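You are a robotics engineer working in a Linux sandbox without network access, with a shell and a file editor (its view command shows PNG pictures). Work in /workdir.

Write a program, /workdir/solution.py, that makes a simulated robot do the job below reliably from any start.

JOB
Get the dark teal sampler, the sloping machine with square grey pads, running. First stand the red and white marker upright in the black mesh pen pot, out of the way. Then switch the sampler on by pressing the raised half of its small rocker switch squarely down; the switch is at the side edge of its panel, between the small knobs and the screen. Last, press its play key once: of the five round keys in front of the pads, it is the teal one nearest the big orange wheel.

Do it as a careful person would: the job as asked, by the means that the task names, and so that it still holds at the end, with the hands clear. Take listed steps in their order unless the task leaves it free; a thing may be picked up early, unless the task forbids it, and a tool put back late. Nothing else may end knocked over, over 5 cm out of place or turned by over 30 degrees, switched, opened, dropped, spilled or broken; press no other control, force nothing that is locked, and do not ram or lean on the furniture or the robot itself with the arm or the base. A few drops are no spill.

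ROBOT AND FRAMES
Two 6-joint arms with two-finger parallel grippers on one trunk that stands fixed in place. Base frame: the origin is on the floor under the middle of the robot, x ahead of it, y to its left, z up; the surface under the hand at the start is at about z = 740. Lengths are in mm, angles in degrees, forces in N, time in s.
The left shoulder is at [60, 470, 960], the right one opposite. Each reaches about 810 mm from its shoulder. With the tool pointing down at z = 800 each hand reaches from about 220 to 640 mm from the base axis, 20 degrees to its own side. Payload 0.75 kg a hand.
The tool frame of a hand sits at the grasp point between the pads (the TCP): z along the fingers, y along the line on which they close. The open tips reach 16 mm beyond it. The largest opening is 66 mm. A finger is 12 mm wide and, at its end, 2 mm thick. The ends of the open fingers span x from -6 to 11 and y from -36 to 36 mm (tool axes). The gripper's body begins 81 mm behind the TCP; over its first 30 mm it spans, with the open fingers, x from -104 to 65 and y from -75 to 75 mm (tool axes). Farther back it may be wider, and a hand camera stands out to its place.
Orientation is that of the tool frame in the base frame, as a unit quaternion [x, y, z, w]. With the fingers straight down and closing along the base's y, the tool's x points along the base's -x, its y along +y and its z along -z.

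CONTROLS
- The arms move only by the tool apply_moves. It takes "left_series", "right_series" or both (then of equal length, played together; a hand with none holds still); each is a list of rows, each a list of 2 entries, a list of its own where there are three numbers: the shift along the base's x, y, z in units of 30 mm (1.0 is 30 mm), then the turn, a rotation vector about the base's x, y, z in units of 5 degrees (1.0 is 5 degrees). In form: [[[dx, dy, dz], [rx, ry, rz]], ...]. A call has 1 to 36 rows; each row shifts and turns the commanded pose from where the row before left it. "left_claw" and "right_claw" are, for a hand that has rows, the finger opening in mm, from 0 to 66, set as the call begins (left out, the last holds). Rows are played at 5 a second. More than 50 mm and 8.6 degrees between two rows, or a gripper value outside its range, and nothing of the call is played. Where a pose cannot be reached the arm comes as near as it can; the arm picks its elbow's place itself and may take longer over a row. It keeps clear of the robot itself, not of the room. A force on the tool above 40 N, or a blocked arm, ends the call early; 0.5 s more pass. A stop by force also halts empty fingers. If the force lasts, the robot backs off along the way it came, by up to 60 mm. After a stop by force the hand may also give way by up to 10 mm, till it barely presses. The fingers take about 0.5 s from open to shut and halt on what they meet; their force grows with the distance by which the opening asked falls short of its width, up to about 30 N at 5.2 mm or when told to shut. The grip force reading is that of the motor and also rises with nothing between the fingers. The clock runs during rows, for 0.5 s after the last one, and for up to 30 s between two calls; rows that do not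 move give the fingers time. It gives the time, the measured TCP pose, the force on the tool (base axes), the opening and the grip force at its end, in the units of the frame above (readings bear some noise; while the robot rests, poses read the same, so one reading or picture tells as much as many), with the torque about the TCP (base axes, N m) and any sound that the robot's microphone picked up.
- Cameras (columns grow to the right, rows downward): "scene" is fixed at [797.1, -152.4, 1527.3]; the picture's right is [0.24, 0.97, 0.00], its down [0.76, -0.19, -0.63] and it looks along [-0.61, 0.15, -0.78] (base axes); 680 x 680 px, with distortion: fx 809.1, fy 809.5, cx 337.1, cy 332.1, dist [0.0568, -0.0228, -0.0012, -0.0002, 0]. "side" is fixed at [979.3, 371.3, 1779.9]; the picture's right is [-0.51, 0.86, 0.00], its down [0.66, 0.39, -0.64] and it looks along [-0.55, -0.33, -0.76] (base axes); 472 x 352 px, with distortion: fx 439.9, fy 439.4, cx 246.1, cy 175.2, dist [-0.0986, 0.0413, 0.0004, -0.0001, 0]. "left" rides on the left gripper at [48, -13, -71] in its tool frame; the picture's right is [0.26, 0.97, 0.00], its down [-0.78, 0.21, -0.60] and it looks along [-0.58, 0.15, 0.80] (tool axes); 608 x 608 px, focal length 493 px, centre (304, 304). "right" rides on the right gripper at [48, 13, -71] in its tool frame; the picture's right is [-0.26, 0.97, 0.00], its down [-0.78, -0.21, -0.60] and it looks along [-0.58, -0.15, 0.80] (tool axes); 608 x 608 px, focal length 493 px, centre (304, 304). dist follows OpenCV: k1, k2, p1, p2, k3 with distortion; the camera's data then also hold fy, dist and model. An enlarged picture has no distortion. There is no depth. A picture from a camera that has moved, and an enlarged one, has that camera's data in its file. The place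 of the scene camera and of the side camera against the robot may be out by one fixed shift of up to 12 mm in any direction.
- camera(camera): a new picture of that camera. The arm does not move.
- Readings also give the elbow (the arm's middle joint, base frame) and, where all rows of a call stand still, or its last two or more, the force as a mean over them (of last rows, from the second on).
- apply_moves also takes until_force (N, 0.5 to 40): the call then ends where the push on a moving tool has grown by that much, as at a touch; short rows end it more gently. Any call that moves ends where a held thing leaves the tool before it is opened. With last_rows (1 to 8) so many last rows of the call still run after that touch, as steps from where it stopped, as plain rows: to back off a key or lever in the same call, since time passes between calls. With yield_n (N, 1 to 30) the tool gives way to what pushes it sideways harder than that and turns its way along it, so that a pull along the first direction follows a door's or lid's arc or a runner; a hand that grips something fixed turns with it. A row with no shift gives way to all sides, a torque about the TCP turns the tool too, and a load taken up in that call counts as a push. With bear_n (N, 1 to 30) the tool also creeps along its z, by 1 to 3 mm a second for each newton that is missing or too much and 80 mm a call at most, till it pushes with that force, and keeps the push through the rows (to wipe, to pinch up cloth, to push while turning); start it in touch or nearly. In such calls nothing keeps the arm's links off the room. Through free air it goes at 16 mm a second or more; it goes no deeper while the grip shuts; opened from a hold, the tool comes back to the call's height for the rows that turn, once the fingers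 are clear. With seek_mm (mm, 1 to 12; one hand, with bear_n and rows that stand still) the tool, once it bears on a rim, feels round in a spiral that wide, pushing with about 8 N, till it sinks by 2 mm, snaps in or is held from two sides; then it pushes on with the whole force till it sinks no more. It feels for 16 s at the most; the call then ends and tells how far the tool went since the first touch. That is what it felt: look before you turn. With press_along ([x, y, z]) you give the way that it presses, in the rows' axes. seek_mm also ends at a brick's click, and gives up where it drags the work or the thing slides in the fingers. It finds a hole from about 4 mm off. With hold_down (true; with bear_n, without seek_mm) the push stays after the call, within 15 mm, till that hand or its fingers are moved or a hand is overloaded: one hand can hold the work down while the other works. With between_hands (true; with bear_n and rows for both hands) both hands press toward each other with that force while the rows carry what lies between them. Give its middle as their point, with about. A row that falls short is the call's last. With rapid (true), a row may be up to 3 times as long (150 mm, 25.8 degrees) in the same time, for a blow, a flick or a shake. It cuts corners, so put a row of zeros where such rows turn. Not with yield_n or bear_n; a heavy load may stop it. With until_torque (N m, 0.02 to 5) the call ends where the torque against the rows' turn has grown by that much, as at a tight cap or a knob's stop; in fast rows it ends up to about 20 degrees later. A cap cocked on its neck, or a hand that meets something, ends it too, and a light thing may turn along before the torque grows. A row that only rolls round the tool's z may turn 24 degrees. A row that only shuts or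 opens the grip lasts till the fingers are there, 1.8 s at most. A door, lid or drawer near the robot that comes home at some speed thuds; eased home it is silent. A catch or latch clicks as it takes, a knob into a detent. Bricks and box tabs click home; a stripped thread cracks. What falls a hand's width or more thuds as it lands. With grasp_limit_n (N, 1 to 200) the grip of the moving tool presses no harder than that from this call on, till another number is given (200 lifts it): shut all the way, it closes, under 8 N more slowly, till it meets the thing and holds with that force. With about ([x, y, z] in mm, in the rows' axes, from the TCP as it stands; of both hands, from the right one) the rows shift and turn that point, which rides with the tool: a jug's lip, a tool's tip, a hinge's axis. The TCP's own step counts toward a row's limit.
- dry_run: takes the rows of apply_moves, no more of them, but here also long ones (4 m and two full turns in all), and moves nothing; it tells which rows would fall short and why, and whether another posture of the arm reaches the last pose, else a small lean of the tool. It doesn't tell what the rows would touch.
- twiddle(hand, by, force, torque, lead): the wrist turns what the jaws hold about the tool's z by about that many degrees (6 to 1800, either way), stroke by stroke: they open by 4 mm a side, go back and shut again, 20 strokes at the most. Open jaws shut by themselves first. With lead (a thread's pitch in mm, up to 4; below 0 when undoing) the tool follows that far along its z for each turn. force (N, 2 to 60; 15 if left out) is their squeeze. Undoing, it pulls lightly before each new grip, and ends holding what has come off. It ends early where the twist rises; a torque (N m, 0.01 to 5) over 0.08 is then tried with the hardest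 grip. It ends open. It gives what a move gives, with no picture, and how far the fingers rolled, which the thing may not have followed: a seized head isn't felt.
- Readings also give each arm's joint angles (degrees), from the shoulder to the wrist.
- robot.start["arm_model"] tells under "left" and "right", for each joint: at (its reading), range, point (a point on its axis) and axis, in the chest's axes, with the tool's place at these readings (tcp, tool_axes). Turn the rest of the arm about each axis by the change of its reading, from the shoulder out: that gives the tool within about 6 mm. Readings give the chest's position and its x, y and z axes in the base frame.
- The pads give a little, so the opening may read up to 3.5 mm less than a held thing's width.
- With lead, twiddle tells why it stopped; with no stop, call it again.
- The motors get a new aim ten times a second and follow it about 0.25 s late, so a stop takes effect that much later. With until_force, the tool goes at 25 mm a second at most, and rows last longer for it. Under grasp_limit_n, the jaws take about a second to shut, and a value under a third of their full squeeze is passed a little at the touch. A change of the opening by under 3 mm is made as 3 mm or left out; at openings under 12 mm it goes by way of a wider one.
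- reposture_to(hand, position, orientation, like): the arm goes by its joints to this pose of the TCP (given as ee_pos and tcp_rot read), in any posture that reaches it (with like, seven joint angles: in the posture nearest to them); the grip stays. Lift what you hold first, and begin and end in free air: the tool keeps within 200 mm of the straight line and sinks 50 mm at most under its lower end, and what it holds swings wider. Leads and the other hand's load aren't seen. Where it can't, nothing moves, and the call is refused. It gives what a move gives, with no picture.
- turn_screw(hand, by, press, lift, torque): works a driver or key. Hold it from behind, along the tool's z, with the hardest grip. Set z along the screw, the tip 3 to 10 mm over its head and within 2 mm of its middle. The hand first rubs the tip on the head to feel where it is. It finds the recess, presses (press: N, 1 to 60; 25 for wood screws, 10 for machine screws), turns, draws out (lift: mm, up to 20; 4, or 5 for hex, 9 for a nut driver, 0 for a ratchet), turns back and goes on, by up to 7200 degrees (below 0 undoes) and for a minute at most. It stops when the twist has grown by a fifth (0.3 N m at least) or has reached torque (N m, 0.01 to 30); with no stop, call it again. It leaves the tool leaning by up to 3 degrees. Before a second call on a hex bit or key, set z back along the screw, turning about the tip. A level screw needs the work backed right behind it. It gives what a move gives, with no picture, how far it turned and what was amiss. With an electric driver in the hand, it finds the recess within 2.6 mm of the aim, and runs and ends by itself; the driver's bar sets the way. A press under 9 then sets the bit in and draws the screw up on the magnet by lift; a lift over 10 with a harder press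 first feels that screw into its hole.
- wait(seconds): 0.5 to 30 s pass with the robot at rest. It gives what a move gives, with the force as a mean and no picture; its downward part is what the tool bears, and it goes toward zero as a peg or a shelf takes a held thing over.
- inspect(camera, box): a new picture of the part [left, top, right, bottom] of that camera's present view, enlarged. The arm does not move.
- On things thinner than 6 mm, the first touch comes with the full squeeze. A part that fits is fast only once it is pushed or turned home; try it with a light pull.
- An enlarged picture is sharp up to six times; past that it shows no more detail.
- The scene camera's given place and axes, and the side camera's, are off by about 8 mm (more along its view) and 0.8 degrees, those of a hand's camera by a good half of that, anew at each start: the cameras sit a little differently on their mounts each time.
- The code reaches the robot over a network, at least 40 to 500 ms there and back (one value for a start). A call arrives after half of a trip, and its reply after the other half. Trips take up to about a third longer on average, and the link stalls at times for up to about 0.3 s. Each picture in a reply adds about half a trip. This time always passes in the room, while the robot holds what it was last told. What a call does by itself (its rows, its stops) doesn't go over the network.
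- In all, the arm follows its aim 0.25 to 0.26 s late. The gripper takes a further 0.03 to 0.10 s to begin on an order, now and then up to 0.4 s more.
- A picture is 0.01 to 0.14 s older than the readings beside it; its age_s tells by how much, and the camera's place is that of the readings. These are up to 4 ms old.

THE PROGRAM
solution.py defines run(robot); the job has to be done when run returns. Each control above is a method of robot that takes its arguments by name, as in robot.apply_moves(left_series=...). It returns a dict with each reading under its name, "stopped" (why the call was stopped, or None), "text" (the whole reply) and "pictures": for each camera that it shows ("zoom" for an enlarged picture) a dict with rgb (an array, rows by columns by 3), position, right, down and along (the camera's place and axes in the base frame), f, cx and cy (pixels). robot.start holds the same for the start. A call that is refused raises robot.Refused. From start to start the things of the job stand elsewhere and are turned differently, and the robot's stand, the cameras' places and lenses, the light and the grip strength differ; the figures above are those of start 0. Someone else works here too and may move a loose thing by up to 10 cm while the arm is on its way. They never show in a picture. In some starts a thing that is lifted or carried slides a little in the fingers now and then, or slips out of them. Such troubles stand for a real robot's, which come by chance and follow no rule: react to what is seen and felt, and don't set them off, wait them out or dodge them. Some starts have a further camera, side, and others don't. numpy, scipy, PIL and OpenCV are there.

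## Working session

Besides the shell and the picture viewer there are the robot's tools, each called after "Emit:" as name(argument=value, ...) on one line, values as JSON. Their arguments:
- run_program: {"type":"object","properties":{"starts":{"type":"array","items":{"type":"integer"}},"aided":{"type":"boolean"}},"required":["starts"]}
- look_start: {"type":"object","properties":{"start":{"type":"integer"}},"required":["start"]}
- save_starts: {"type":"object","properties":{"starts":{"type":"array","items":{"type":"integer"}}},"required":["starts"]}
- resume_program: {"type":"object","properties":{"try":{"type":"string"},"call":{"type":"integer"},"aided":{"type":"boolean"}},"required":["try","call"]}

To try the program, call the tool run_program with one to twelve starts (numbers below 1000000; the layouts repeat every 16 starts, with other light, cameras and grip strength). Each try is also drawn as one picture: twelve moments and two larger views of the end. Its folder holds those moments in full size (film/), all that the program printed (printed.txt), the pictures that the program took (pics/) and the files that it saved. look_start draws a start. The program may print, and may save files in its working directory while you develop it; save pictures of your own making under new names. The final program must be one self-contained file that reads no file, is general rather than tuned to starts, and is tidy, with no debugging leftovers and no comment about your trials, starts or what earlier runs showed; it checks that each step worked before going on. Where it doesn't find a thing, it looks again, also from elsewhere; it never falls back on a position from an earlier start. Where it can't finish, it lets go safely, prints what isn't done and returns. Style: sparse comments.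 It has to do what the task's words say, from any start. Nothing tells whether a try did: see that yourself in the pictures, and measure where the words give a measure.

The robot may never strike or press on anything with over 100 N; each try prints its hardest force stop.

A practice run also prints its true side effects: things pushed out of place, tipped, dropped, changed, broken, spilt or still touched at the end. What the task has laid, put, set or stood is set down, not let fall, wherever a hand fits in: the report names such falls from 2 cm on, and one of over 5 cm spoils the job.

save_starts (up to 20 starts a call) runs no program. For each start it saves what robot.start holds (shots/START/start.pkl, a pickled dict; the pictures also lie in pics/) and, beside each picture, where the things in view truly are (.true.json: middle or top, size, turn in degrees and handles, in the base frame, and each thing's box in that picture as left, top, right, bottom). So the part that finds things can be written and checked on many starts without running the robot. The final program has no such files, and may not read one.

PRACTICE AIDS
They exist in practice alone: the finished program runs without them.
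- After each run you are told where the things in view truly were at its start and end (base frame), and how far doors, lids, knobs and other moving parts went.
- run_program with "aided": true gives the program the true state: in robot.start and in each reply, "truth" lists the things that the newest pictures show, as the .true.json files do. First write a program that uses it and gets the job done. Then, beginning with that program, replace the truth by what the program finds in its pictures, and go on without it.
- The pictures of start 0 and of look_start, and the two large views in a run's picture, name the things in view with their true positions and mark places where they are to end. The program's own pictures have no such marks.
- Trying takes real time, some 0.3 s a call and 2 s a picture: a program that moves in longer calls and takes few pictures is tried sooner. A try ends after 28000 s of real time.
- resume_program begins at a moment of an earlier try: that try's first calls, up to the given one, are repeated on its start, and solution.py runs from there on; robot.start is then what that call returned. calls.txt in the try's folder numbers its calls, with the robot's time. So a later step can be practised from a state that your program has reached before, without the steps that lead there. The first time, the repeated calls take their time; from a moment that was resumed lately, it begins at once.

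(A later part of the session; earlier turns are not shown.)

```bash
cd /workdir && sed -n 900,1321p solution.py
```

```text
    return best


def drag_plan(arm):
    """The level shift that takes the held marker best into the open."""
    def room(shift):
        postures = [arm.solve(at + part * shift, turned) for part in (0.3, 0.6, 1)]
        if any(q is None or arm.clearance(q, arm.opening) < 0 for q in postures):
            return -np.inf
        return sum(arm.desk.room(at + part * shift + arm.load @ turned.T + 50 * UP) for part in (0.5, 1))

    at, turned = arm.pose()
    return max([0 * UP, *(reach * way for reach in (35, 70) for way in heading(np.arange(0, 360, 30) * DEG))], key=room)


def lay_plan(arm, near, headings):
    """Cost, position and axes that lay the held marker on an open spot near a place, far from the desk's edge."""
    best = np.inf, None, None
    for x, y, ahead in product(range(-30, 121, 30), range(-90, 91, 30), heading(headings)):
        axes = frame(ahead, -UP) @ frame(arm.load[-1] - arm.load[0], UP).T
        position = [near[0] + x, near[1] + y, arm.desk.table + MARKER_RADIUS + 2] - axes @ arm.load.mean(0)
        marker = position + arm.load @ axes.T
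        cost = 0.15 * np.hypot(x, y) + max(STAND_FRONT + 140 - marker[:, 0].min(), 0)
        cost -= 2 * arm.desk.room(marker + 40 * UP)
        if cost < best[0]:
            postures = [arm.solve(position + height * UP, axes) for height in (0, 25, POT_HEIGHT + 25)]
            if all(q is not None and arm.clearance(q, AJAR, arm.load) > 6 for q in postures):
                cost += 8 * np.abs(postures[1] - arm.posture).max() + 4 * max(25 - arm.gap(postures[1]), 0)
                best = min(best, (cost + strain(postures[2]), position, axes), key=lambda plan: plan[0])
    return best


def touching_point(axes, normal, finger):
    """The point of one open finger's tip that meets a surface first."""
    middle = (FINGER_TIP.mean(0) + [0, WIDE / 2, 0]) * [1, finger, 1]
    return middle + np.clip(-normal @ axes / 0.25, -1, 1) * [4.8, 1.1, 0]


def press_plan(arm, point, styles):
    """Cost, tool axes and touching point for a press with one open finger, the other standing clear."""
    normal, target = arm.desk.axes[:, 2], arm.desk.on_panel(point)
    best = np.inf, None, None
    square = frame(-normal, (arm.shoulder - target) * [1, 1, 0])
    for (cost, tilt, lean), swing, finger in product(styles, range(-84, 85, 12), (1, -1)):
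        cost += 0.03 * abs(swing)
        if cost >= best[0]:
            continue
        axes = rot(swing * DEG * normal) @ square @ rot(np.array([finger * lean, -tilt, 0]) * DEG)
        tip = touching_point(axes, normal, finger)
        postures = [arm.solve(target + height * normal - axes @ tip, axes) for height in (-3, 50)]
        if all(q is not None for q in postures):
            gap = arm.clearance(postures[0], WIDE, (FINGER_TIP + [0, WIDE / 2, 0]) * [1, -finger, 1])
            if gap > 3:
                cost += 1.5 * max(10 - gap, 0) + strain(postures[0])
                best = min(best, (cost, axes, tip), key=lambda plan: plan[0])
    return best


# ---------------------------------------------------------------- the job

class Job:
    def __init__(self, robot):
        self.robot, self.desk = robot, Desk()
        self.arms = left, right = [Arm(robot, side, self.desk) for side in ("left", "right")]
        left.other, right.other = right, left
        self.fixed = [name for name in robot.start["pictures"] if name not in ("left", "right")]
        self.first_views = [View(robot.start["pictures"][name]) for name in self.fixed + ["right", "left"]]
        self.marker = None

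    def overview(self):
        """The fixed cameras' views with both arms out of the way."""
        for arm in self.arms:
            arm.park()
        return [View(self.robot.camera(camera=name)["pictures"][name]) for name in self.fixed]

    def lookouts(self):
        """Ever more views of the desk: from the fixed cameras, then from each hand high above it."""
        yield from self.overview()
        for arm in self.arms:
            for x, y in ((340, 230), (340, 0), (480, -60), (480, 200), (340, -200), (380, 440)):
                view = arm.look_at(np.array([x, y * np.sign(arm.shoulder[1]), self.desk.table]), 400)
                if view:
                    yield view

    def find_sampler(self):
        for view in chain(self.first_views, self.lookouts()):
            found = find_panel(view, TABLE_GUESS)
            if found:
                axes, sight = view.axes @ found[0], view.axes @ found[1]
                origin = view.position + sight * (TABLE_GUESS + PANEL_HEIGHT - view.position[2]) / sight[2]
                self.desk.set_sampler(origin, np.arctan2(axes[1, 0], axes[0, 0]))
                return
        raise Unfinished("the sampler was not found")

    def refit(self):
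        """Fit the errors of both arms and the sampler's pose to all sightings."""
        arms = [arm for arm in self.arms if arm.sightings]

        def misfits(x):
            parts = [arm.misfits(errors, x[:3], x[3]) for arm, errors in zip(arms, x[4:].reshape(-1, 12))]
            return np.r_[np.concatenate(parts), (x[2] - PANEL_HEIGHT - TABLE_GUESS) / 10]

        guess = np.concatenate([self.desk.origin, [self.desk.yaw]] + [arm.errors for arm in arms])
        scale = np.concatenate([[10, 10, 10, DEG]] + [arm.ERROR_SPREAD for arm in arms])
        x = least_squares(misfits, guess, x_scale=scale, loss="soft_l1", f_scale=2, max_nfev=40).x
        self.desk.set_sampler(x[:3], x[3])
        for arm, errors in zip(arms, x[4:].reshape(-1, 12)):
            arm.errors = errors

    def sight_panel(self, arm, view):
        """Add a hand's view of the panel to the calibration, if it shows the panel where it can be."""
        found = view and find_panel(view, self.desk.table)
        if found:
            turn, shift, middle = found
            if np.linalg.norm(view.position + view.axes @ (turn @ middle + shift) - self.desk.on_panel(middle)) < 110:
                arm.sightings.append((arm.read, *found))
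                self.refit()

    def calibrate(self, arm):
        tried = []
        while len(arm.sightings) < 4:
            if len(tried) > 9:
                raise Unfinished(f"the {arm.side} camera does not get the sampler's panel in view")
            self.sight_panel(arm, arm.look_at(self.desk.on_panel(PANEL_MIDDLE), 290, tried))
            tried.append(arm.posture)
        for x, y in product((330, 390), (0, -120, -240, 120)):
            view = arm.look_at(np.array([x, y, self.desk.table]), 220)
            if view and arm.mark_fingers(view):
                self.refit()
                return
        raise Unfinished(f"the {arm.side} camera does not make out its fingertips")

    def choose(self, cost, what):
        """The arm that does something at the least cost, made ready for it."""
        def total(arm):
            if arm.finger_marks:
                return cost(arm)
            return cost(arm) + 10 if arm.viewpoints(self.desk.on_panel(PANEL_MIDDLE), 290) else np.inf

        while True:
            least, arm = min(((total(arm), arm) for arm in self.arms), key=lambda pair: pair[0])
            if least == np.inf:
                raise Unfinished(f"neither hand can get at {what}")
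            if arm.finger_marks:
                return arm
            self.calibrate(arm)

    def looker(self, target, *others):
        """The arm to look at a place: the one that holds the marker if it can, else the nearer one."""
        for arm in self.arms:
            if len(arm.load) and arm.viewpoints(target, 360):
                return arm
        places = np.array([target, *others])
        return self.choose(lambda arm: np.linalg.norm(places - arm.shoulder, axis=1).sum() / 10, "the sampler")

    def seek(self, find, hints, *others):
        """Go to one hinted place after another till a hand's camera finds the thing there."""
        for hint in hints:
            arm, tried = self.looker(hint, *others), []
            for distance in (270, 370):
                view = arm.look_at(hint, distance, tried)
                found = find(view, hint) if view else None
                if found is not None:
                    return found
                tried.append(arm.posture)
        return None

    def pot_hints(self, views=()):
        """Likely places of the pot: from the given views, best first, and then from ever new ones."""
        known = sorted((find_pot(view, self.desk.table) for view in views), key=lambda hint: -hint[1])
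        for place, score in chain(known, (find_pot(view, self.desk.table) for view in self.lookouts())):
            if score > 0.4:
                yield place

    def marker_hints(self, views=()):
        for view in chain(views, self.lookouts()):
            ends = find_marker(view, self.desk.table)
            if ends is not None and np.hypot(*ends.mean(0)[:2]) < REACH:
                yield ends.mean(0)

    def survey(self):
        """Rough places of the sampler, the glass, the pot and the marker."""
        self.find_sampler()
        views = self.overview()
        self.desk.glasses = [glass for view in views for glass in find_glasses(view, self.desk.table)]
        self.desk.pot = next(self.pot_hints(views + self.first_views), None)
        self.marker = next(self.marker_hints(views + self.first_views), None)
        if self.desk.pot is None or self.marker is None:
            raise Unfinished("the pot or the marker was not found")

    def locate_pot(self):
        def find(view, hint):
            place, score = find_pot(view, self.desk.table, hint, 130)
            return place if score > 0.5 else None

        hints = (place + POT_HEIGHT / 2 * UP for place in chain([self.desk.pot], self.pot_hints()))
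        pot = self.seek(find, hints, self.marker)
        if pot is None:
            raise Unfinished("the pot was not found")
        self.desk.pot = pot

    def locate_marker(self):
        return self.seek(lambda view, hint: find_marker(view, self.desk.table),
                         chain([self.marker], self.marker_hints()), self.desk.pot)

    def pick(self, arm, ends, position, axes, opening):
        """Take the marker, following what the camera sees on the way down."""
        arm.claw = opening
        arm.travel(arm.solve(position - 60 * axes[:, 2], axes))

        def follow_marker(slack):
            nonlocal ends, position
            seen, match = fit_marker(arm.look(), ends, UP)
            if match < 0.3 or np.linalg.norm(seen - ends, axis=1).max() > slack:
                raise Lost
            held_end = np.linalg.norm(ends - position, axis=1).argmin()
            position, ends = position + (seen - ends)[held_end] * [1, 1, 0], seen

        try:
            follow_marker(12)
            arm.settle(position - 22 * axes[:, 2], axes, (2.5, 4), axes[:, 2])
            follow_marker(12)
            arm.line(position, axes, 8, free=False)
            follow_marker(7)
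            arm.grip(0)
            if not 12 < arm.opening < 24:
                raise Lost
        except Lost:
            arm.grip(opening)
            arm.line(position - 60 * axes[:, 2], axes, free=False)
            raise
        at, turned = arm.pose()
        arm.load = np.linspace(*(ends - at) @ turned, 8)

    def drag(self, arm):
        """Pull the marker along the desk into the open and leave it there."""
        (at, turned), shift = arm.pose(), drag_plan(arm)
        self.marker = self.marker + shift
        with suppress(Lost):
            arm.line(at + shift + 3 * UP, turned, 6, free=False)
        arm.release(NARROW)
        arm.line(arm.pose()[0] - 60 * turned[:, 2], turned, 10, free=False)

    def lift(self, arm):
        """Carry the marker low from the desk's edge to an open spot, and raise it there past the pot's rim."""
        at, turned = arm.pose()
        arm.line(at + 25 * UP, turned, 10, free=False)
        along = turned @ (arm.load[-1] - arm.load[0])
        _, position, axes = lay_plan(arm, self.marker, np.arctan2(along[1], along[0]) + np.array([0, -30, 30]) * DEG)
        if position is not None:
            at, turned = position, axes
            arm.travel(arm.solve(at + 25 * UP, turned))
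        arm.line(at + (POT_HEIGHT + 25) * UP, turned, free=False)

    def measure_hold(self, arm, view):
        """The ends of the held marker in the tool frame, as the camera shows them now."""
        (position, axes), pads = arm.pose(), np.array([3, 0, 8])
        held = arm.load[[0, -1]] - pads
        slid = [(held + shift * unit(held[1] - held[0])) @ rot([0, -swing * DEG, 0]) + np.outer(aside, [0, 1, 0])
                for swing, shift, *aside in product(range(-16, 41, 2), range(-8, 9, 4), (-2, 0, 2), (-2, 0, 2))]
        ends, match = fit_marker(view, position + (pads + held) @ axes.T, axes[:, 1], position + (pads + slid) @ axes.T)
        if match > 0.4:
            arm.load = np.linspace(*(ends - position) @ axes, 8)
        return arm.load[[0, -1]]

    def pot_stays(self, arm, view):
        """Look down past the held marker at the pot, and from elsewhere if it does not show in its place."""
        pot, posture, (position, axes) = self.desk.pot, arm.posture, arm.pose()
        view.hide(marker_parts(position + arm.load[[0, -1]] @ axes.T))
        seen, score = find_pot(view, self.desk.table, pot, 130)
        if score < 0.28 or np.linalg.norm(seen - pot) > 9:
            self.locate_pot()
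            if np.linalg.norm(self.desk.pot - pot) > 7:
                return False
            arm.travel(posture)
        return True

    def hover(self, arm):
        """Bring the held marker upright over the pot; gives the tool's pose for standing it, or None if it cannot."""
        near, held = None, arm.load[[0, -1]]
        for _ in range(5):
            _, position, axes = stand_plan(arm, held, near)
            if position is None:
                return None
            near = arm.solve(position + 125 * UP, axes)
            arm.travel(near)
            view = arm.look()
            before, held = held, self.measure_hold(arm, view)
            if self.pot_stays(arm, view) and np.linalg.norm(held - before, axis=1).max() < 7:
                return position, axes
        return None

    def stand(self, arm, position, axes):
        """Lower the held marker onto the pot's floor and let go."""
        for height in (105, 25):
            arm.settle(position + height * UP, axes, (5, 6))
        foot = max(self.measure_hold(arm, arm.look()), key=np.linalg.norm)
        position[2] = self.desk.pot[2] + POT_FLOOR + 1 - axes[2] @ foot
        arm.line(position, axes, 6, free=False)
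        arm.release()
        arm.line(position + 20 * UP - 60 * axes[:, 2], axes, free=False)

    def lay_down(self, arm):
        _, position, axes = lay_plan(arm, self.marker, np.arange(0, 360, 45) * DEG)
        if position is None:
            raise Unfinished("there is no room to lay the marker down")
        self.marker = position + axes @ arm.load.mean(0)
        arm.travel(arm.solve(position + 70 * UP, axes))
        arm.settle(position + 20 * UP, axes, (5, 4))
        arm.line(position, axes, 6, free=False)
        arm.release()
        arm.line(position + 70 * UP, axes, free=False)

    def marker_stands(self):
        arm, views, tried = self.looker(self.desk.pot, self.marker), [], []
        for _ in range(3):
            view = arm.look_at(self.desk.pot + POT_HEIGHT * UP, 250, tried)
            if view is None:
                break
            pot, score = find_pot(view, self.desk.table, self.desk.pot, 130)
            if score > 0.45:
                self.desk.pot = pot
            if any(stands_in_pot([view, other], self.desk.pot) for other in views):
                return True
            views.append(view)
            tried.append(arm.posture)
        return False

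    def stow_marker(self):
        self.locate_pot()
        for _ in range(8):
            ends = self.locate_marker()
            if ends is None:
                if self.marker_stands():
                    return
                raise Unfinished("the marker was not found")
            self.marker = ends.mean(0)
            arm = self.choose(lambda arm: pick_plan(arm, ends)[0], "the marker")
            _, position, axes, opening = pick_plan(arm, ends)
            try:
                self.pick(arm, ends, position, axes, opening)
                if opening == NARROW:
                    self.drag(arm)
                    continue
            except Lost:
                continue
            try:
                self.lift(arm)
                plan = self.hover(arm)
                if plan is None:
                    self.lay_down(arm)
                    continue
                self.stand(arm, *plan)
            except Lost:
                self.marker = arm.pose()[0] * [1, 1, 0] + self.desk.table * UP
            if self.marker_stands():
                return
        raise Unfinished("the marker would not stay in the hand")

    def press(self, what, point, styles, depth, drift=0):
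        """Push into the panel to that depth under the point, with a drift toward the shoulder; tells the arm."""
        arm = self.choose(lambda arm: 3 * press_plan(arm, point, styles)[0], what)
        _, axes, tip = press_plan(arm, point, styles)
        normal, target = self.desk.axes[:, 2], self.desk.on_panel(point)
        way, touch = drift * frame(normal, arm.shoulder - target)[:, 0] - normal, target - axes @ tip
        arm.claw, arm.clicks = WIDE, 0
        arm.poise(touch, axes, way)
        at, turned = arm.pose()
        arm.follow(arm.straight(at + ((at - touch) @ normal + depth) * way, turned, 1), free=False)
        return arm

    def screen_lit(self, arm):
        tried = []
        for _ in range(2):
            view = arm.look_at(self.desk.on_panel(SCREEN_SIGHT), 330, tried)
            if view and screen_glow(view, self.desk) > 0.4:
                return True
            tried.append(arm.posture)
        return False

    def switch_on(self):
        for depth in (7, 9, 11, 11):
            arm = self.press("the switch", ROCKER, ROCKER_STYLES, depth)
            at, turned = arm.pose()
            for height, step in ((23, 6), (52, 15)):
                arm.line(at + height * self.desk.axes[:, 2], turned, step, free=False)
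            if self.screen_lit(arm):
                return
        raise Unfinished("the screen stays dark")

    def play(self):
        for depth in (5, 7.5, 10, 10):
            arm = self.press("the play key", PLAY_KEY, KEY_STYLES, depth, KEY_DRIFT)
            arm.spring_back()
            if arm.clicks:
                print("The play key clicked", "once." if arm.clicks == 1 else f"{arm.clicks} times in one push.")
                return
        raise Unfinished("the key does not click")

    def withdraw(self):
        for arm in self.arms:
            try:
                if len(arm.load):
                    self.lay_down(arm)
                arm.park()
            except (Unfinished, Lost, self.robot.Refused) as trouble:
                print(f"The {arm.side} hand is not withdrawn:", trouble)


def run(robot):
    job = Job(robot)
    steps = [("the marker is not in the pot", job.stow_marker), ("the sampler is not switched on", job.switch_on),
             ("the play key is not pressed", job.play)]
    try:
        job.survey()
        while steps:
            steps[0][1]()
            steps.pop(0)
        print("Done: the marker stands in the pot, the sampler is on and its play key was pressed.")
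    except (Unfinished, robot.Refused) as trouble:
        print(f"Stopped, as {trouble}:", ", ".join(text for text, _ in steps))
    job.withdraw()
```

Emit:
run_program(starts=[300,301,302,303,304,305,306,307], aided=false)

```text
start 300: the program ran to its end; ended at 234 s after 77 calls; force stops 0; side effects: none; picture: runs/053_start300/film.png
truly, at the start (base frame, mm): marker pen middle [324.0, 140.0, 749.0], turned 63.0 degrees; pen pot top [283.0, 266.0, 744.0], turned -171.0 degrees; sampler power switch middle [618.0, 67.0, 822.0], turned to -12.0 degrees (shut -12.0, open 12.0); sampler play key middle [564.0, -146.0, 807.0], slid to -0.0 (shut 0.0, open 2.0); sampler bar key middle [516.0, -46.0, 806.0], slid to -0.0 (shut 0.0, open 2.0); sampler tempo wheel middle [514.0, 0.0, 814.0], turned to 90.0 degrees (shut 0.0, open 270.0); sampler step key middle [525.0, -66.0, 806.0], slid to -0.0 (shut 0.0, open 2.0); sampler tap key middle [535.0, -85.0, 806.0], slid to -0.0 (shut 0.0, open 2.0); pen pot middle [283.0, 266.0, 789.0], turned -171.0 degrees; sampler loop key middle [540.0, -35.0, 808.0], slid to -0.0 (shut 0.0, open 2.0); sampler undo key middle [544.0, -105.0, 806.0], slid to -0.0 (shut 0.0, open 2.0); sampler song key middle [549.0, -55.0, 808.0], slid to -0.0 (shut 0.0, open 2.0); sampler trim key middle [558.0, -75.0, 808.0], slid to -0.0 (shut 0.0, open 2.0); sampler load key middle [567.0, -94.0, 808.0], slid to -0.0 (shut 0.0, open 2.0); sampler volume knob middle [579.0, 8.0, 823.0], turned to 135.0 degrees (shut 0.0, open 270.0); sampler attack slider middle [588.0, -27.0, 820.0], slid to 8.0 (shut 0.0, open 50.0)
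truly, at the end (base frame, mm): marker pen middle [279.0, 267.0, 811.0], turned 75.0 degrees; sampler power switch middle [618.0, 67.0, 823.0], turned to 12.0 degrees (shut -12.0, open 12.0); sampler play key middle [564.0, -146.0, 807.0], slid to -0.0 (shut 0.0, open 2.0); computer mouse scroll wheel middle [392.0, 421.0, 767.0], turned to -0.0 degrees (shut 0.0, open 360.0); computer mouse middle [365.0, 419.0, 761.0], turned -92.0 degrees; pen pot middle [283.0, 266.0, 789.0], turned -171.0 degrees; charging pad middle [462.0, 500.0, 745.0], turned -90.0 degrees; drinking glass middle [516.0, 286.0, 799.0], turned -90.0 degrees; pad controller pad eleven middle [518.0, -554.0, 762.0], slid to -0.0 (shut 0.0, open 2.0); computer keyboard right key middle [316.0, 635.0, 747.0], slid to -0.0 (shut 0.0, open 2.0); computer keyboard up key middle [337.0, 639.0, 748.0], slid to -0.0 (shut 0.0, open 2.0); computer keyboard down key middle [312.0, 656.0, 747.0], slid to -0.0 (shut 0.0, open 2.0); computer keyboard slash key middle [333.0, 660.0, 748.0], slid to -0.0 (shut 0.0, open 2.0); computer keyboard left key middle [308.0, 677.0, 747.0], slid to -0.0 (shut 0.0, open 2.0); pad controller pad twelve middle [568.0, -554.0, 762.0], slid to -0.0 (shut 0.0, open 2.0); pad controller pad six middle [543.0, -600.0, 762.0], slid to -0.0 (shut 0.0, open 2.0)
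truly, parts that move: sampler power switch turns from -12 (shut) to 12 (open) degrees: -12 at the start, -12 to 12 on the way, 12 at the end; sampler play key slides from 0 (shut) to 2 (open) mm: -0 at the start, -0 to 2 on the way, -0 at the end; sampler bar key slides from 0 (shut) to 2 (open) mm: -0 at the start, -0 to -0 on the way, -0 at the end; sampler tempo wheel turns from 0 (shut) to 270 (open) degrees: 90 at the start, 90 to 90 on the way, 90 at the end; sampler step key slides from 0 (shut) to 2 (open) mm: -0 at the start, -0 to -0 on the way, -0 at the end; sampler tap key slides from 0 (shut) to 2 (open) mm: -0 at the start, -0 to -0 on the way, -0 at the end; sampler loop key slides from 0 (shut) to 2 (open) mm: -0 at the start, -0 to -0 on the way, -0 at the end; sampler undo key slides from 0 (shut) to 2 (open) mm: -0 at the start, -0 to -0 on the way, -0 at the end
The play key clicked once.
Done: the marker stands in the pot, the sampler is on and its play key was pressed.

start 301: the program ran to its end; ended at 257 s after 94 calls; force stops 0; side effects: none; picture: runs/053_start301/film.png
truly, at the start (base frame, mm): marker pen middle [351.0, 47.0, 749.0], turned -10.0 degrees; pen pot top [411.0, 141.0, 744.0], turned 76.0 degrees; sampler power switch middle [618.0, -33.0, 822.0], turned to -12.0 degrees (shut -12.0, open 12.0); sampler play key middle [564.0, -246.0, 807.0], slid to -0.0 (shut 0.0, open 2.0); pen pot middle [411.0, 141.0, 789.0], turned 76.0 degrees; drinking glass middle [516.0, 186.0, 799.0], turned -90.0 degrees; computer mouse scroll wheel middle [392.0, 321.0, 767.0], turned to -0.0 degrees (shut 0.0, open 360.0); computer mouse middle [365.0, 319.0, 761.0], turned -92.0 degrees; sampler tempo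 wheel middle [514.0, -100.0, 814.0], turned to 90.0 degrees (shut 0.0, open 270.0); sampler bar key middle [516.0, -146.0, 806.0], slid to -0.0 (shut 0.0, open 2.0); sampler step key middle [525.0, -166.0, 806.0], slid to -0.0 (shut 0.0, open 2.0); sampler tap key middle [535.0, -185.0, 806.0], slid to -0.0 (shut 0.0, open 2.0); sampler loop key middle [540.0, -135.0, 808.0], slid to -0.0 (shut 0.0, open 2.0); sampler undo key middle [544.0, -205.0, 806.0], slid to -0.0 (shut 0.0, open 2.0); sampler song key middle [549.0, -155.0, 808.0], slid to -0.0 (shut 0.0, open 2.0); sampler trim key middle [558.0, -175.0, 808.0], slid to -0.0 (shut 0.0, open 2.0)
truly, at the end (base frame, mm): marker pen middle [416.0, 141.0, 811.0], turned 46.0 degrees; pen pot top [411.0, 141.0, 744.0], turned 76.0 degrees; sampler power switch middle [618.0, -33.0, 823.0], turned to 12.0 degrees (shut -12.0, open 12.0); sampler play key middle [564.0, -246.0, 807.0], slid to -0.0 (shut 0.0, open 2.0); computer mouse scroll wheel middle [392.0, 321.0, 767.0], turned to -0.0 degrees (shut 0.0, open 360.0); computer keyboard enter key middle [356.0, 554.0, 750.0], slid to -0.0 (shut 0.0, open 2.0); computer mouse middle [365.0, 319.0, 761.0], turned -92.0 degrees; charging pad middle [462.0, 400.0, 745.0], turned -90.0 degrees; sampler record key middle [598.0, -318.0, 807.0], slid to -0.0 (shut 0.0, open 2.0); sampler save key middle [614.0, -355.0, 807.0], slid to -0.0 (shut 0.0, open 2.0); sampler stop key middle [581.0, -282.0, 807.0], slid to -0.0 (shut 0.0, open 2.0); sampler erase key middle [631.0, -391.0, 807.0], slid to -0.0 (shut 0.0, open 2.0); computer keyboard middle [333.0, 670.0, 746.0], turned -79.0 degrees; computer keyboard space key middle [289.0, 672.0, 747.0], slid to -0.0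 (shut 0.0, open 2.0); midi keyboard tenor a key middle [631.0, 448.0, 794.0], turned to -0.0 degrees (shut 0.0, open 3.0); midi keyboard tenor g key middle [631.0, 472.0, 794.0], turned to -0.0 degrees (shut 0.0, open 3.0)
truly, parts that move: sampler power switch turns from -12 (shut) to 12 (open) degrees: -12 at the start, -12 to 12 on the way, 12 at the end; sampler play key slides from 0 (shut) to 2 (open) mm: -0 at the start, -0 to 2 on the way, -0 at the end; computer mouse scroll wheel turns from 0 (shut) to 360 (open) degrees: -0 at the start, -0 to -0 on the way, -0 at the end; sampler tempo wheel turns from 0 (shut) to 270 (open) degrees: 90 at the start, 90 to 90 on the way, 90 at the end; sampler bar key slides from 0 (shut) to 2 (open) mm: -0 at the start, -0 to -0 on the way, -0 at the end; sampler step key slides from 0 (shut) to 2 (open) mm: -0 at the start, -0 to -0 on the way, -0 at the end; sampler tap key slides from 0 (shut) to 2 (open) mm: -0 at the start, -0 to -0 on the way, -0 at the end; sampler loop key slides from 0 (shut) to 2 (open) mm: -0 at the start, -0 to -0 on the way, -0 at the end
The play key clicked once.
Done: the marker stands in the pot, the sampler is on and its play key was pressed.

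start 302: the program ran to its end; ended at 216 s after 80 calls; force stops 0; side effects: none; picture: runs/053_start302/film.png
truly, at the start (base frame, mm): marker pen middle [277.0, 17.0, 749.0], turned 55.0 degrees; pen pot top [310.0, 177.0, 744.0], turned 7.0 degrees; sampler power switch middle [568.0, -33.0, 822.0], turned to -12.0 degrees (shut -12.0, open 12.0); sampler play key middle [514.0, -246.0, 807.0], slid to -0.0 (shut 0.0, open 2.0); pen pot middle [310.0, 177.0, 789.0], turned 7.0 degrees; sampler tempo wheel middle [464.0, -100.0, 814.0], turned to 90.0 degrees (shut 0.0, open 270.0); drinking glass middle [466.0, 186.0, 799.0], turned -90.0 degrees; sampler bar key middle [466.0, -146.0, 806.0], slid to -0.0 (shut 0.0, open 2.0); sampler step key middle [475.0, -166.0, 806.0], slid to -0.0 (shut 0.0, open 2.0); sampler loop key middle [490.0, -135.0, 808.0], slid to -0.0 (shut 0.0, open 2.0); sampler tap key middle [485.0, -185.0, 806.0], slid to -0.0 (shut 0.0, open 2.0); sampler record gain knob middle [513.0, -58.0, 823.0], turned to 135.0 degrees (shut 0.0, open 270.0); sampler song key middle [499.0, -155.0, 808.0], slid to -0.0 (shut 0.0, open 2.0); computer mouse scroll wheel middle [342.0, 321.0, 767.0], turned to -0.0 degrees (shut 0.0, open 360.0); computer mouse middle [315.0, 319.0, 761.0], turned -92.0 degrees; sampler volume knob middle [529.0, -92.0, 823.0], turned to 135.0 degrees (shut 0.0, open 270.0)
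truly, at the end (base frame, mm): marker pen middle [319.0, 196.0, 812.0], turned 56.0 degrees; pen pot top [310.0, 177.0, 744.0], turned 7.0 degrees; sampler power switch middle [568.0, -33.0, 823.0], turned to 12.0 degrees (shut -12.0, open 12.0); sampler play key middle [514.0, -246.0, 807.0], slid to -0.0 (shut 0.0, open 2.0); computer mouse scroll wheel middle [342.0, 321.0, 767.0], turned to -0.0 degrees (shut 0.0, open 360.0); computer keyboard close bracket key middle [328.0, 547.0, 751.0], slid to -0.0 (shut 0.0, open 2.0); computer mouse middle [315.0, 319.0, 761.0], turned -92.0 degrees; computer keyboard delete key middle [349.0, 551.0, 753.0], slid to -0.0 (shut 0.0, open 2.0); charging pad middle [412.0, 400.0, 745.0], turned -90.0 degrees; computer keyboard up key middle [287.0, 539.0, 748.0], slid to -0.0 (shut 0.0, open 2.0); computer keyboard enter key middle [306.0, 554.0, 750.0], slid to -0.0 (shut 0.0, open 2.0); computer keyboard right key middle [266.0, 535.0, 747.0], slid to -0.0 (shut 0.0, open 2.0); computer keyboard open bracket key middle [324.0, 568.0, 751.0], slid to -0.0 (shut 0.0, open 2.0); computer keyboard minus key middle [345.0, 572.0, 753.0], slid to -0.0 (shut 0.0, open 2.0); computer keyboard slash key middle [283.0, 560.0, 748.0], slid to -0.0 (shut 0.0, open 2.0); computer keyboard down key middle [262.0, 556.0, 747.0], slid to -0.0 (shut 0.0, open 2.0)
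truly, parts that move: sampler power switch turns from -12 (shut) to 12 (open) degrees: -12 at the start, -12 to 12 on the way, 12 at the end; sampler play key slides from 0 (shut) to 2 (open) mm: -0 at the start, -0 to 2 on the way, -0 at the end; sampler tempo wheel turns from 0 (shut) to 270 (open) degrees: 90 at the start, 90 to 90 on the way, 90 at the end; sampler bar key slides from 0 (shut) to 2 (open) mm: -0 at the start, -0 to -0 on the way, -0 at the end; sampler step key slides from 0 (shut) to 2 (open) mm: -0 at the start, -0 to -0 on the way, -0 at the end; sampler loop key slides from 0 (shut) to 2 (open) mm: -0 at the start, -0 to -0 on the way, -0 at the end; sampler tap key slides from 0 (shut) to 2 (open) mm: -0 at the start, -0 to -0 on the way, -0 at the end; sampler record gain knob turns from 0 (shut) to 270 (open) degrees: 135 at the start, 135 to 135 on the way, 135 at the end
The play key clicked once.
Done: the marker stands in the pot, the sampler is on and its play key was pressed.

start 303: the program ran to its end; ended at 208 s after 76 calls; force stops 0; side effects: none; picture: runs/053_start303/film.png
truly, at the start (base frame, mm): marker pen middle [360.0, 39.0, 749.0], turned 45.0 degrees; pen pot top [317.0, 171.0, 744.0], turned 175.0 degrees; sampler power switch middle [618.0, -33.0, 822.0], turned to -12.0 degrees (shut -12.0, open 12.0); sampler play key middle [564.0, -246.0, 807.0], slid to -0.0 (shut 0.0, open 2.0); pen pot middle [317.0, 171.0, 789.0], turned 175.0 degrees; sampler tempo wheel middle [514.0, -100.0, 814.0], turned to 90.0 degrees (shut 0.0, open 270.0); sampler bar key middle [516.0, -146.0, 806.0], slid to -0.0 (shut 0.0, open 2.0); sampler step key middle [525.0, -166.0, 806.0], slid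 to -0.0 (shut 0.0, open 2.0); drinking glass middle [516.0, 186.0, 799.0], turned -90.0 degrees; sampler loop key middle [540.0, -135.0, 808.0], slid to -0.0 (shut 0.0, open 2.0); sampler tap key middle [535.0, -185.0, 806.0], slid to -0.0 (shut 0.0, open 2.0); sampler song key middle [549.0, -155.0, 808.0], slid to -0.0 (shut 0.0, open 2.0); sampler undo key middle [544.0, -205.0, 806.0], slid to -0.0 (shut 0.0, open 2.0); sampler trim key middle [558.0, -175.0, 808.0], slid to -0.0 (shut 0.0, open 2.0); sampler record gain knob middle [563.0, -58.0, 823.0], turned to 135.0 degrees (shut 0.0, open 270.0); sampler volume knob middle [579.0, -92.0, 823.0], turned to 135.0 degrees (shut 0.0, open 270.0)
truly, at the end (base frame, mm): marker pen middle [314.0, 172.0, 811.0], turned 66.0 degrees; sampler power switch middle [618.0, -33.0, 823.0], turned to 12.0 degrees (shut -12.0, open 12.0); sampler play key middle [564.0, -246.0, 807.0], slid to -0.0 (shut 0.0, open 2.0); computer mouse scroll wheel middle [392.0, 321.0, 767.0], turned to -0.0 degrees (shut 0.0, open 360.0); computer mouse middle [365.0, 319.0, 761.0], turned -92.0 degrees; charging pad middle [462.0, 400.0, 745.0], turned -90.0 degrees; sampler record key middle [598.0, -318.0, 807.0], slid to -0.0 (shut 0.0, open 2.0); sampler save key middle [614.0, -355.0, 807.0], slid to -0.0 (shut 0.0, open 2.0); sampler stop key middle [581.0, -282.0, 807.0], slid to -0.0 (shut 0.0, open 2.0); sampler erase key middle [631.0, -391.0, 807.0], slid to -0.0 (shut 0.0, open 2.0); pen pot middle [317.0, 171.0, 789.0], turned 175.0 degrees; pad controller pad eleven middle [518.0, -654.0, 762.0], slid to -0.0 (shut 0.0, open 2.0); sampler undo key middle [544.0, -205.0, 806.0], slid to -0.0 (shut 0.0, open 2.0); sampler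 tap key middle [535.0, -185.0, 806.0], slid to -0.0 (shut 0.0, open 2.0); drinking glass middle [516.0, 186.0, 799.0], turned -90.0 degrees; sampler pad three middle [643.0, -297.0, 812.0], slid to -0.0 (shut 0.0, open 2.0)
truly, parts that move: sampler power switch turns from -12 (shut) to 12 (open) degrees: -12 at the start, -12 to 12 on the way, 12 at the end; sampler play key slides from 0 (shut) to 2 (open) mm: -0 at the start, -0 to 2 on the way, -0 at the end; sampler tempo wheel turns from 0 (shut) to 270 (open) degrees: 90 at the start, 90 to 90 on the way, 90 at the end; sampler bar key slides from 0 (shut) to 2 (open) mm: -0 at the start, -0 to -0 on the way, -0 at the end; sampler step key slides from 0 (shut) to 2 (open) mm: -0 at the start, -0 to -0 on the way, -0 at the end; sampler loop key slides from 0 (shut) to 2 (open) mm: -0 at the start, -0 to -0 on the way, -0 at the end; sampler tap key slides from 0 (shut) to 2 (open) mm: -0 at the start, -0 to -0 on the way, -0 at the end; sampler song key slides from 0 (shut) to 2 (open) mm: -0 at the start, -0 to -0 on the way, -0 at the end
The play key clicked once.
Done: the marker stands in the pot, the sampler is on and its play key was pressed.

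start 304: the program ran to its end; ended at 213 s after 77 calls; force stops 0; side effects: none; picture: runs/053_start304/film.png
truly, at the start (base frame, mm): marker pen middle [245.0, 64.0, 749.0], turned -83.0 degrees; pen pot top [332.0, 196.0, 744.0], turned 130.0 degrees; sampler power switch middle [568.0, 17.0, 822.0], turned to -12.0 degrees (shut -12.0, open 12.0); sampler play key middle [514.0, -196.0, 807.0], slid to -0.0 (shut 0.0, open 2.0); pen pot middle [332.0, 196.0, 789.0], turned 130.0 degrees; sampler bar key middle [466.0, -96.0, 806.0], slid to -0.0 (shut 0.0, open 2.0); sampler tempo wheel middle [464.0, -50.0, 814.0], turned to 90.0 degrees (shut 0.0, open 270.0); sampler step key middle [475.0, -116.0, 806.0], slid to -0.0 (shut 0.0, open 2.0); sampler tap key middle [485.0, -135.0, 806.0], slid to -0.0 (shut 0.0, open 2.0); sampler loop key middle [490.0, -85.0, 808.0], slid to -0.0 (shut 0.0, open 2.0); sampler undo key middle [494.0, -155.0, 806.0], slid to -0.0 (shut 0.0, open 2.0); sampler song key middle [499.0, -105.0, 808.0], slid to -0.0 (shut 0.0, open 2.0); sampler trim key middle [508.0, -125.0, 808.0], slid to -0.0 (shut 0.0, open 2.0); drinking glass middle [466.0, 236.0, 799.0], turned -90.0 degrees; sampler load key middle [517.0, -144.0, 808.0], slid to -0.0 (shut 0.0, open 2.0); sampler attack slider middle [538.0, -77.0, 820.0], slid to 8.0 (shut 0.0, open 50.0)
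truly, at the end (base frame, mm): marker pen middle [341.0, 217.0, 812.0], turned 68.0 degrees; pen pot top [332.0, 196.0, 744.0], turned 130.0 degrees; sampler power switch middle [568.0, 17.0, 823.0], turned to 12.0 degrees (shut -12.0, open 12.0); sampler play key middle [514.0, -196.0, 807.0], slid to -0.0 (shut 0.0, open 2.0); computer mouse scroll wheel middle [342.0, 371.0, 767.0], turned to -0.0 degrees (shut 0.0, open 360.0); computer mouse middle [315.0, 369.0, 761.0], turned -92.0 degrees; charging pad middle [412.0, 450.0, 745.0], turned -90.0 degrees; computer keyboard enter key middle [306.0, 604.0, 750.0], slid to -0.0 (shut 0.0, open 2.0); pad controller pad eleven middle [468.0, -604.0, 762.0], slid to -0.0 (shut 0.0, open 2.0); midi keyboard middle d key middle [576.0, 428.0, 794.0], turned to -0.0 degrees (shut 0.0, open 3.0); drinking glass middle [466.0, 236.0, 799.0], turned -90.0 degrees; sampler erase key middle [581.0, -341.0, 807.0], slid to -0.0 (shut 0.0, open 2.0); sampler save key middle [564.0, -305.0, 807.0], slid to -0.0 (shut 0.0, open 2.0); midi keyboard tenor a key middle [581.0, 498.0, 794.0], turned to -0.0 degrees (shut 0.0, open 3.0); midi keyboard middle c key middle [588.0, 453.0, 794.0], turned to -0.0 degrees (shut 0.0, open 3.0); midi keyboard tenor b key middle [587.0, 473.0, 794.0], turned to -0.0 degrees (shut 0.0, open 3.0)
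truly, parts that move: sampler power switch turns from -12 (shut) to 12 (open) degrees: -12 at the start, -12 to 12 on the way, 12 at the end; sampler play key slides from 0 (shut) to 2 (open) mm: -0 at the start, -0 to 2 on the way, -0 at the end; sampler bar key slides from 0 (shut) to 2 (open) mm: -0 at the start, -0 to -0 on the way, -0 at the end; sampler tempo wheel turns from 0 (shut) to 270 (open) degrees: 90 at the start, 90 to 90 on the way, 90 at the end; sampler step key slides from 0 (shut) to 2 (open) mm: -0 at the start, -0 to -0 on the way, -0 at the end; sampler tap key slides from 0 (shut) to 2 (open) mm: -0 at the start, -0 to -0 on the way, -0 at the end; sampler loop key slides from 0 (shut) to 2 (open) mm: -0 at the start, -0 to -0 on the way, -0 at the end; sampler undo key slides from 0 (shut) to 2 (open) mm: -0 at the start, -0 to -0 on the way, -0 at the end
The play key clicked once.
Done: the marker stands in the pot, the sampler is on and its play key was pressed.

start 305: the program ran to its end; ended at 223 s after 74 calls; force stops 0; side effects: none; picture: runs/053_start305/film.png
truly, at the start (base frame, mm): marker pen middle [346.0, 64.0, 749.0], turned 50.0 degrees; pen pot top [265.0, 255.0, 744.0], turned 27.0 degrees; sampler power switch middle [618.0, 17.0, 822.0], turned to -12.0 degrees (shut -12.0, open 12.0); sampler play key middle [564.0, -196.0, 807.0], slid to -0.0 (shut 0.0, open 2.0); pen pot middle [265.0, 255.0, 789.0], turned 27.0 degrees; sampler bar key middle [516.0, -96.0, 806.0], slid to -0.0 (shut 0.0, open 2.0); sampler tempo wheel middle [514.0, -50.0, 814.0], turned to 90.0 degrees (shut 0.0, open 270.0); sampler step key middle [525.0, -116.0, 806.0], slid to -0.0 (shut 0.0, open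 2.0); sampler tap key middle [535.0, -135.0, 806.0], slid to -0.0 (shut 0.0, open 2.0); sampler undo key middle [544.0, -155.0, 806.0], slid to -0.0 (shut 0.0, open 2.0); sampler loop key middle [540.0, -85.0, 808.0], slid to -0.0 (shut 0.0, open 2.0); sampler song key middle [549.0, -105.0, 808.0], slid to -0.0 (shut 0.0, open 2.0); drinking glass middle [516.0, 236.0, 799.0], turned -90.0 degrees; sampler trim key middle [558.0, -125.0, 808.0], slid to -0.0 (shut 0.0, open 2.0); sampler load key middle [567.0, -144.0, 808.0], slid to -0.0 (shut 0.0, open 2.0); sampler record gain knob middle [563.0, -8.0, 823.0], turned to 135.0 degrees (shut 0.0, open 270.0)
truly, at the end (base frame, mm): marker pen middle [269.0, 277.0, 812.0], turned 94.0 degrees; pen pot top [265.0, 255.0, 744.0], turned 27.0 degrees; sampler power switch middle [618.0, 17.0, 823.0], turned to 12.0 degrees (shut -12.0, open 12.0); sampler play key middle [564.0, -196.0, 807.0], slid to -0.0 (shut 0.0, open 2.0); computer mouse scroll wheel middle [392.0, 371.0, 767.0], turned to -0.0 degrees (shut 0.0, open 360.0); computer mouse middle [365.0, 369.0, 761.0], turned -92.0 degrees; pen pot middle [265.0, 255.0, 789.0], turned 27.0 degrees; computer keyboard right key middle [316.0, 585.0, 747.0], slid to -0.0 (shut 0.0, open 2.0); computer keyboard up key middle [337.0, 589.0, 748.0], slid to -0.0 (shut 0.0, open 2.0); charging pad middle [462.0, 450.0, 745.0], turned -90.0 degrees; computer keyboard close bracket key middle [378.0, 597.0, 751.0], slid to -0.0 (shut 0.0, open 2.0); computer keyboard enter key middle [356.0, 604.0, 750.0], slid to -0.0 (shut 0.0, open 2.0); computer keyboard delete key middle [399.0, 601.0, 753.0], slid to -0.0 (shut 0.0, open 2.0); computer keyboard down key middle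 [312.0, 606.0, 747.0], slid to -0.0 (shut 0.0, open 2.0); computer keyboard slash key middle [333.0, 610.0, 748.0], slid to -0.0 (shut 0.0, open 2.0); computer keyboard open bracket key middle [374.0, 618.0, 751.0], slid to -0.0 (shut 0.0, open 2.0)
truly, parts that move: sampler power switch turns from -12 (shut) to 12 (open) degrees: -12 at the start, -12 to 12 on the way, 12 at the end; sampler play key slides from 0 (shut) to 2 (open) mm: -0 at the start, -0 to 2 on the way, -0 at the end; sampler bar key slides from 0 (shut) to 2 (open) mm: -0 at the start, -0 to -0 on the way, -0 at the end; sampler tempo wheel turns from 0 (shut) to 270 (open) degrees: 90 at the start, 90 to 90 on the way, 90 at the end; sampler step key slides from 0 (shut) to 2 (open) mm: -0 at the start, -0 to -0 on the way, -0 at the end; sampler tap key slides from 0 (shut) to 2 (open) mm: -0 at the start, -0 to -0 on the way, -0 at the end; sampler undo key slides from 0 (shut) to 2 (open) mm: -0 at the start, -0 to -0 on the way, -0 at the end; sampler loop key slides from 0 (shut) to 2 (open) mm: -0 at the start, -0 to -0 on the way, -0 at the end
The play key clicked once.
Done: the marker stands in the pot, the sampler is on and its play key was pressed.

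start 306: the program ran to its end; ended at 208 s after 78 calls; force stops 0; side effects: none; picture: runs/053_start306/film.png
truly, at the start (base frame, mm): marker pen middle [304.0, 139.0, 749.0], turned -158.0 degrees; pen pot top [305.0, 251.0, 744.0], turned 153.0 degrees; sampler power switch middle [568.0, 17.0, 822.0], turned to -12.0 degrees (shut -12.0, open 12.0); sampler play key middle [514.0, -196.0, 807.0], slid to -0.0 (shut 0.0, open 2.0); sampler bar key middle [466.0, -96.0, 806.0], slid to -0.0 (shut 0.0, open 2.0); sampler step key middle [475.0, -116.0, 806.0], slid to -0.0 (shut 0.0, open 2.0); sampler tempo wheel middle [464.0, -50.0, 814.0], turned to 90.0 degrees (shut 0.0, open 270.0); sampler tap key middle [485.0, -135.0, 806.0], slid to -0.0 (shut 0.0, open 2.0); sampler undo key middle [494.0, -155.0, 806.0], slid to -0.0 (shut 0.0, open 2.0); sampler loop key middle [490.0, -85.0, 808.0], slid to -0.0 (shut 0.0, open 2.0); sampler song key middle [499.0, -105.0, 808.0], slid to -0.0 (shut 0.0, open 2.0); sampler trim key middle [508.0, -125.0, 808.0], slid to -0.0 (shut 0.0, open 2.0); sampler load key middle [517.0, -144.0, 808.0], slid to -0.0 (shut 0.0, open 2.0); pen pot middle [305.0, 251.0, 789.0], turned 153.0 degrees; sampler attack slider middle [538.0, -77.0, 820.0], slid to 8.0 (shut 0.0, open 50.0); sampler volume knob middle [529.0, -42.0, 823.0], turned to 135.0 degrees (shut 0.0, open 270.0)
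truly, at the end (base frame, mm): marker pen middle [308.0, 272.0, 811.0], turned -99.0 degrees; pen pot top [305.0, 251.0, 744.0], turned 153.0 degrees; sampler power switch middle [568.0, 17.0, 823.0], turned to 12.0 degrees (shut -12.0, open 12.0); sampler play key middle [514.0, -196.0, 807.0], slid to -0.0 (shut 0.0, open 2.0); computer mouse scroll wheel middle [342.0, 371.0, 767.0], turned to -0.0 degrees (shut 0.0, open 360.0); computer mouse middle [315.0, 369.0, 761.0], turned -92.0 degrees; charging pad middle [412.0, 450.0, 745.0], turned -90.0 degrees; pen pot middle [305.0, 251.0, 789.0], turned 153.0 degrees; computer keyboard close bracket key middle [328.0, 597.0, 751.0], slid to -0.0 (shut 0.0, open 2.0); computer keyboard delete key middle [349.0, 601.0, 753.0], slid to -0.0 (shut 0.0, open 2.0); computer keyboard up key middle [287.0, 589.0, 748.0], slid to -0.0 (shut 0.0, open 2.0); computer keyboard enter key middle [306.0, 604.0, 750.0], slid to -0.0 (shut 0.0, open 2.0); computer keyboard right key middle [266.0, 585.0, 747.0], slid to -0.0 (shut 0.0, open 2.0); computer keyboard open bracket key middle [324.0, 618.0, 751.0], slid to -0.0 (shut 0.0, open 2.0); computer keyboard minus key middle [345.0, 622.0, 753.0], slid to -0.0 (shut 0.0, open 2.0); computer keyboard slash key middle [283.0, 610.0, 748.0], slid to -0.0 (shut 0.0, open 2.0)
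truly, parts that move: sampler power switch turns from -12 (shut) to 12 (open) degrees: -12 at the start, -12 to 12 on the way, 12 at the end; sampler play key slides from 0 (shut) to 2 (open) mm: -0 at the start, -0 to 1.8 on the way, -0 at the end; sampler bar key slides from 0 (shut) to 2 (open) mm: -0 at the start, -0 to -0 on the way, -0 at the end; sampler step key slides from 0 (shut) to 2 (open) mm: -0 at the start, -0 to -0 on the way, -0 at the end; sampler tempo wheel turns from 0 (shut) to 270 (open) degrees: 90 at the start, 90 to 90 on the way, 90 at the end; sampler tap key slides from 0 (shut) to 2 (open) mm: -0 at the start, -0 to -0 on the way, -0 at the end; sampler undo key slides from 0 (shut) to 2 (open) mm: -0 at the start, -0 to -0 on the way, -0 at the end; sampler loop key slides from 0 (shut) to 2 (open) mm: -0 at the start, -0 to -0 on the way, -0 at the end
The play key clicked once.
Done: the marker stands in the pot, the sampler is on and its play key was pressed.

start 307: the program ran to its end; ended at 221 s after 74 calls; force stops 0; side effects: none; picture: runs/053_start307/film.png
truly, at the start (base frame, mm): marker pen middle [333.0, 116.0, 749.0], turned -179.0 degrees; sampler power switch middle [568.0, -33.0, 822.0], turned to -12.0 degrees (shut -12.0, open 12.0); sampler play key middle [514.0, -246.0, 807.0], slid to -0.0 (shut 0.0, open 2.0); drinking glass middle [466.0, 186.0, 799.0], turned -90.0 degrees; pen pot middle [272.0, 219.0, 789.0], turned 96.0 degrees; sampler record gain knob middle [513.0, -58.0, 823.0], turned to 135.0 degrees (shut 0.0, open 270.0); sampler tempo wheel middle [464.0, -100.0, 814.0], turned to 90.0 degrees (shut 0.0, open 270.0); sampler bar key middle [466.0, -146.0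, 806.0], slid to -0.0 (shut 0.0, open 2.0); midi keyboard high a key middle [581.0, 119.0, 794.0], turned to -0.0 degrees (shut 0.0, open 3.0); computer mouse scroll wheel middle [342.0, 321.0, 767.0], turned to -0.0 degrees (shut 0.0, open 360.0); midi keyboard high g key middle [581.0, 143.0, 794.0], turned to -0.0 degrees (shut 0.0, open 3.0); midi keyboard high b key middle [587.0, 94.0, 794.0], turned to -0.0 degrees (shut 0.0, open 3.0); sampler volume knob middle [529.0, -92.0, 823.0], turned to 135.0 degrees (shut 0.0, open 270.0); sampler step key middle [475.0, -166.0, 806.0], slid to -0.0 (shut 0.0, open 2.0); midi keyboard high f key middle [587.0, 168.0, 794.0], turned to -0.0 degrees (shut 0.0, open 3.0); computer mouse middle [315.0, 319.0, 761.0], turned -92.0 degrees
truly, at the end (base frame, mm): marker pen middle [272.0, 241.0, 812.0], turned 107.0 degrees; pen pot top [272.0, 219.0, 744.0], turned 96.0 degrees; sampler power switch middle [568.0, -33.0, 823.0], turned to 12.0 degrees (shut -12.0, open 12.0); sampler play key middle [514.0, -246.0, 807.0], slid to -0.0 (shut 0.0, open 2.0); computer mouse scroll wheel middle [342.0, 321.0, 767.0], turned to -0.0 degrees (shut 0.0, open 360.0); computer keyboard close bracket key middle [328.0, 547.0, 751.0], slid to -0.0 (shut 0.0, open 2.0); computer keyboard delete key middle [349.0, 551.0, 753.0], slid to -0.0 (shut 0.0, open 2.0); computer keyboard up key middle [287.0, 539.0, 748.0], slid to -0.0 (shut 0.0, open 2.0); computer mouse middle [315.0, 319.0, 761.0], turned -92.0 degrees; charging pad middle [412.0, 400.0, 745.0], turned -90.0 degrees; computer keyboard enter key middle [306.0, 554.0, 750.0], slid to -0.0 (shut 0.0, open 2.0); computer keyboard right key middle [266.0, 535.0, 747.0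], slid to -0.0 (shut 0.0, open 2.0); computer keyboard minus key middle [345.0, 572.0, 753.0], slid to -0.0 (shut 0.0, open 2.0); sampler save key middle [564.0, -355.0, 807.0], slid to -0.0 (shut 0.0, open 2.0); sampler record key middle [548.0, -318.0, 807.0], slid to -0.0 (shut 0.0, open 2.0); sampler erase key middle [581.0, -391.0, 807.0], slid to -0.0 (shut 0.0, open 2.0)
truly, parts that move: sampler power switch turns from -12 (shut) to 12 (open) degrees: -12 at the start, -12 to 12 on the way, 12 at the end; sampler play key slides from 0 (shut) to 2 (open) mm: -0 at the start, -0 to 2 on the way, -0 at the end; sampler record gain knob turns from 0 (shut) to 270 (open) degrees: 135 at the start, 135 to 135 on the way, 135 at the end; sampler tempo wheel turns from 0 (shut) to 270 (open) degrees: 90 at the start, 90 to 90 on the way, 90 at the end; sampler bar key slides from 0 (shut) to 2 (open) mm: -0 at the start, -0 to -0 on the way, -0 at the end; midi keyboard high a key turns from 0 (shut) to 3 (open) degrees: -0 at the start, -0 to -0 on the way, -0 at the end; computer mouse scroll wheel turns from 0 (shut) to 360 (open) degrees: -0 at the start, -0 to -0 on the way, -0 at the end; midi keyboard high g key turns from 0 (shut) to 3 (open) degrees: -0 at the start, -0 to -0 on the way, -0 at the end
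The play key clicked once.
Done: the marker stands in the pot, the sampler is on and its play key was pressed.
```

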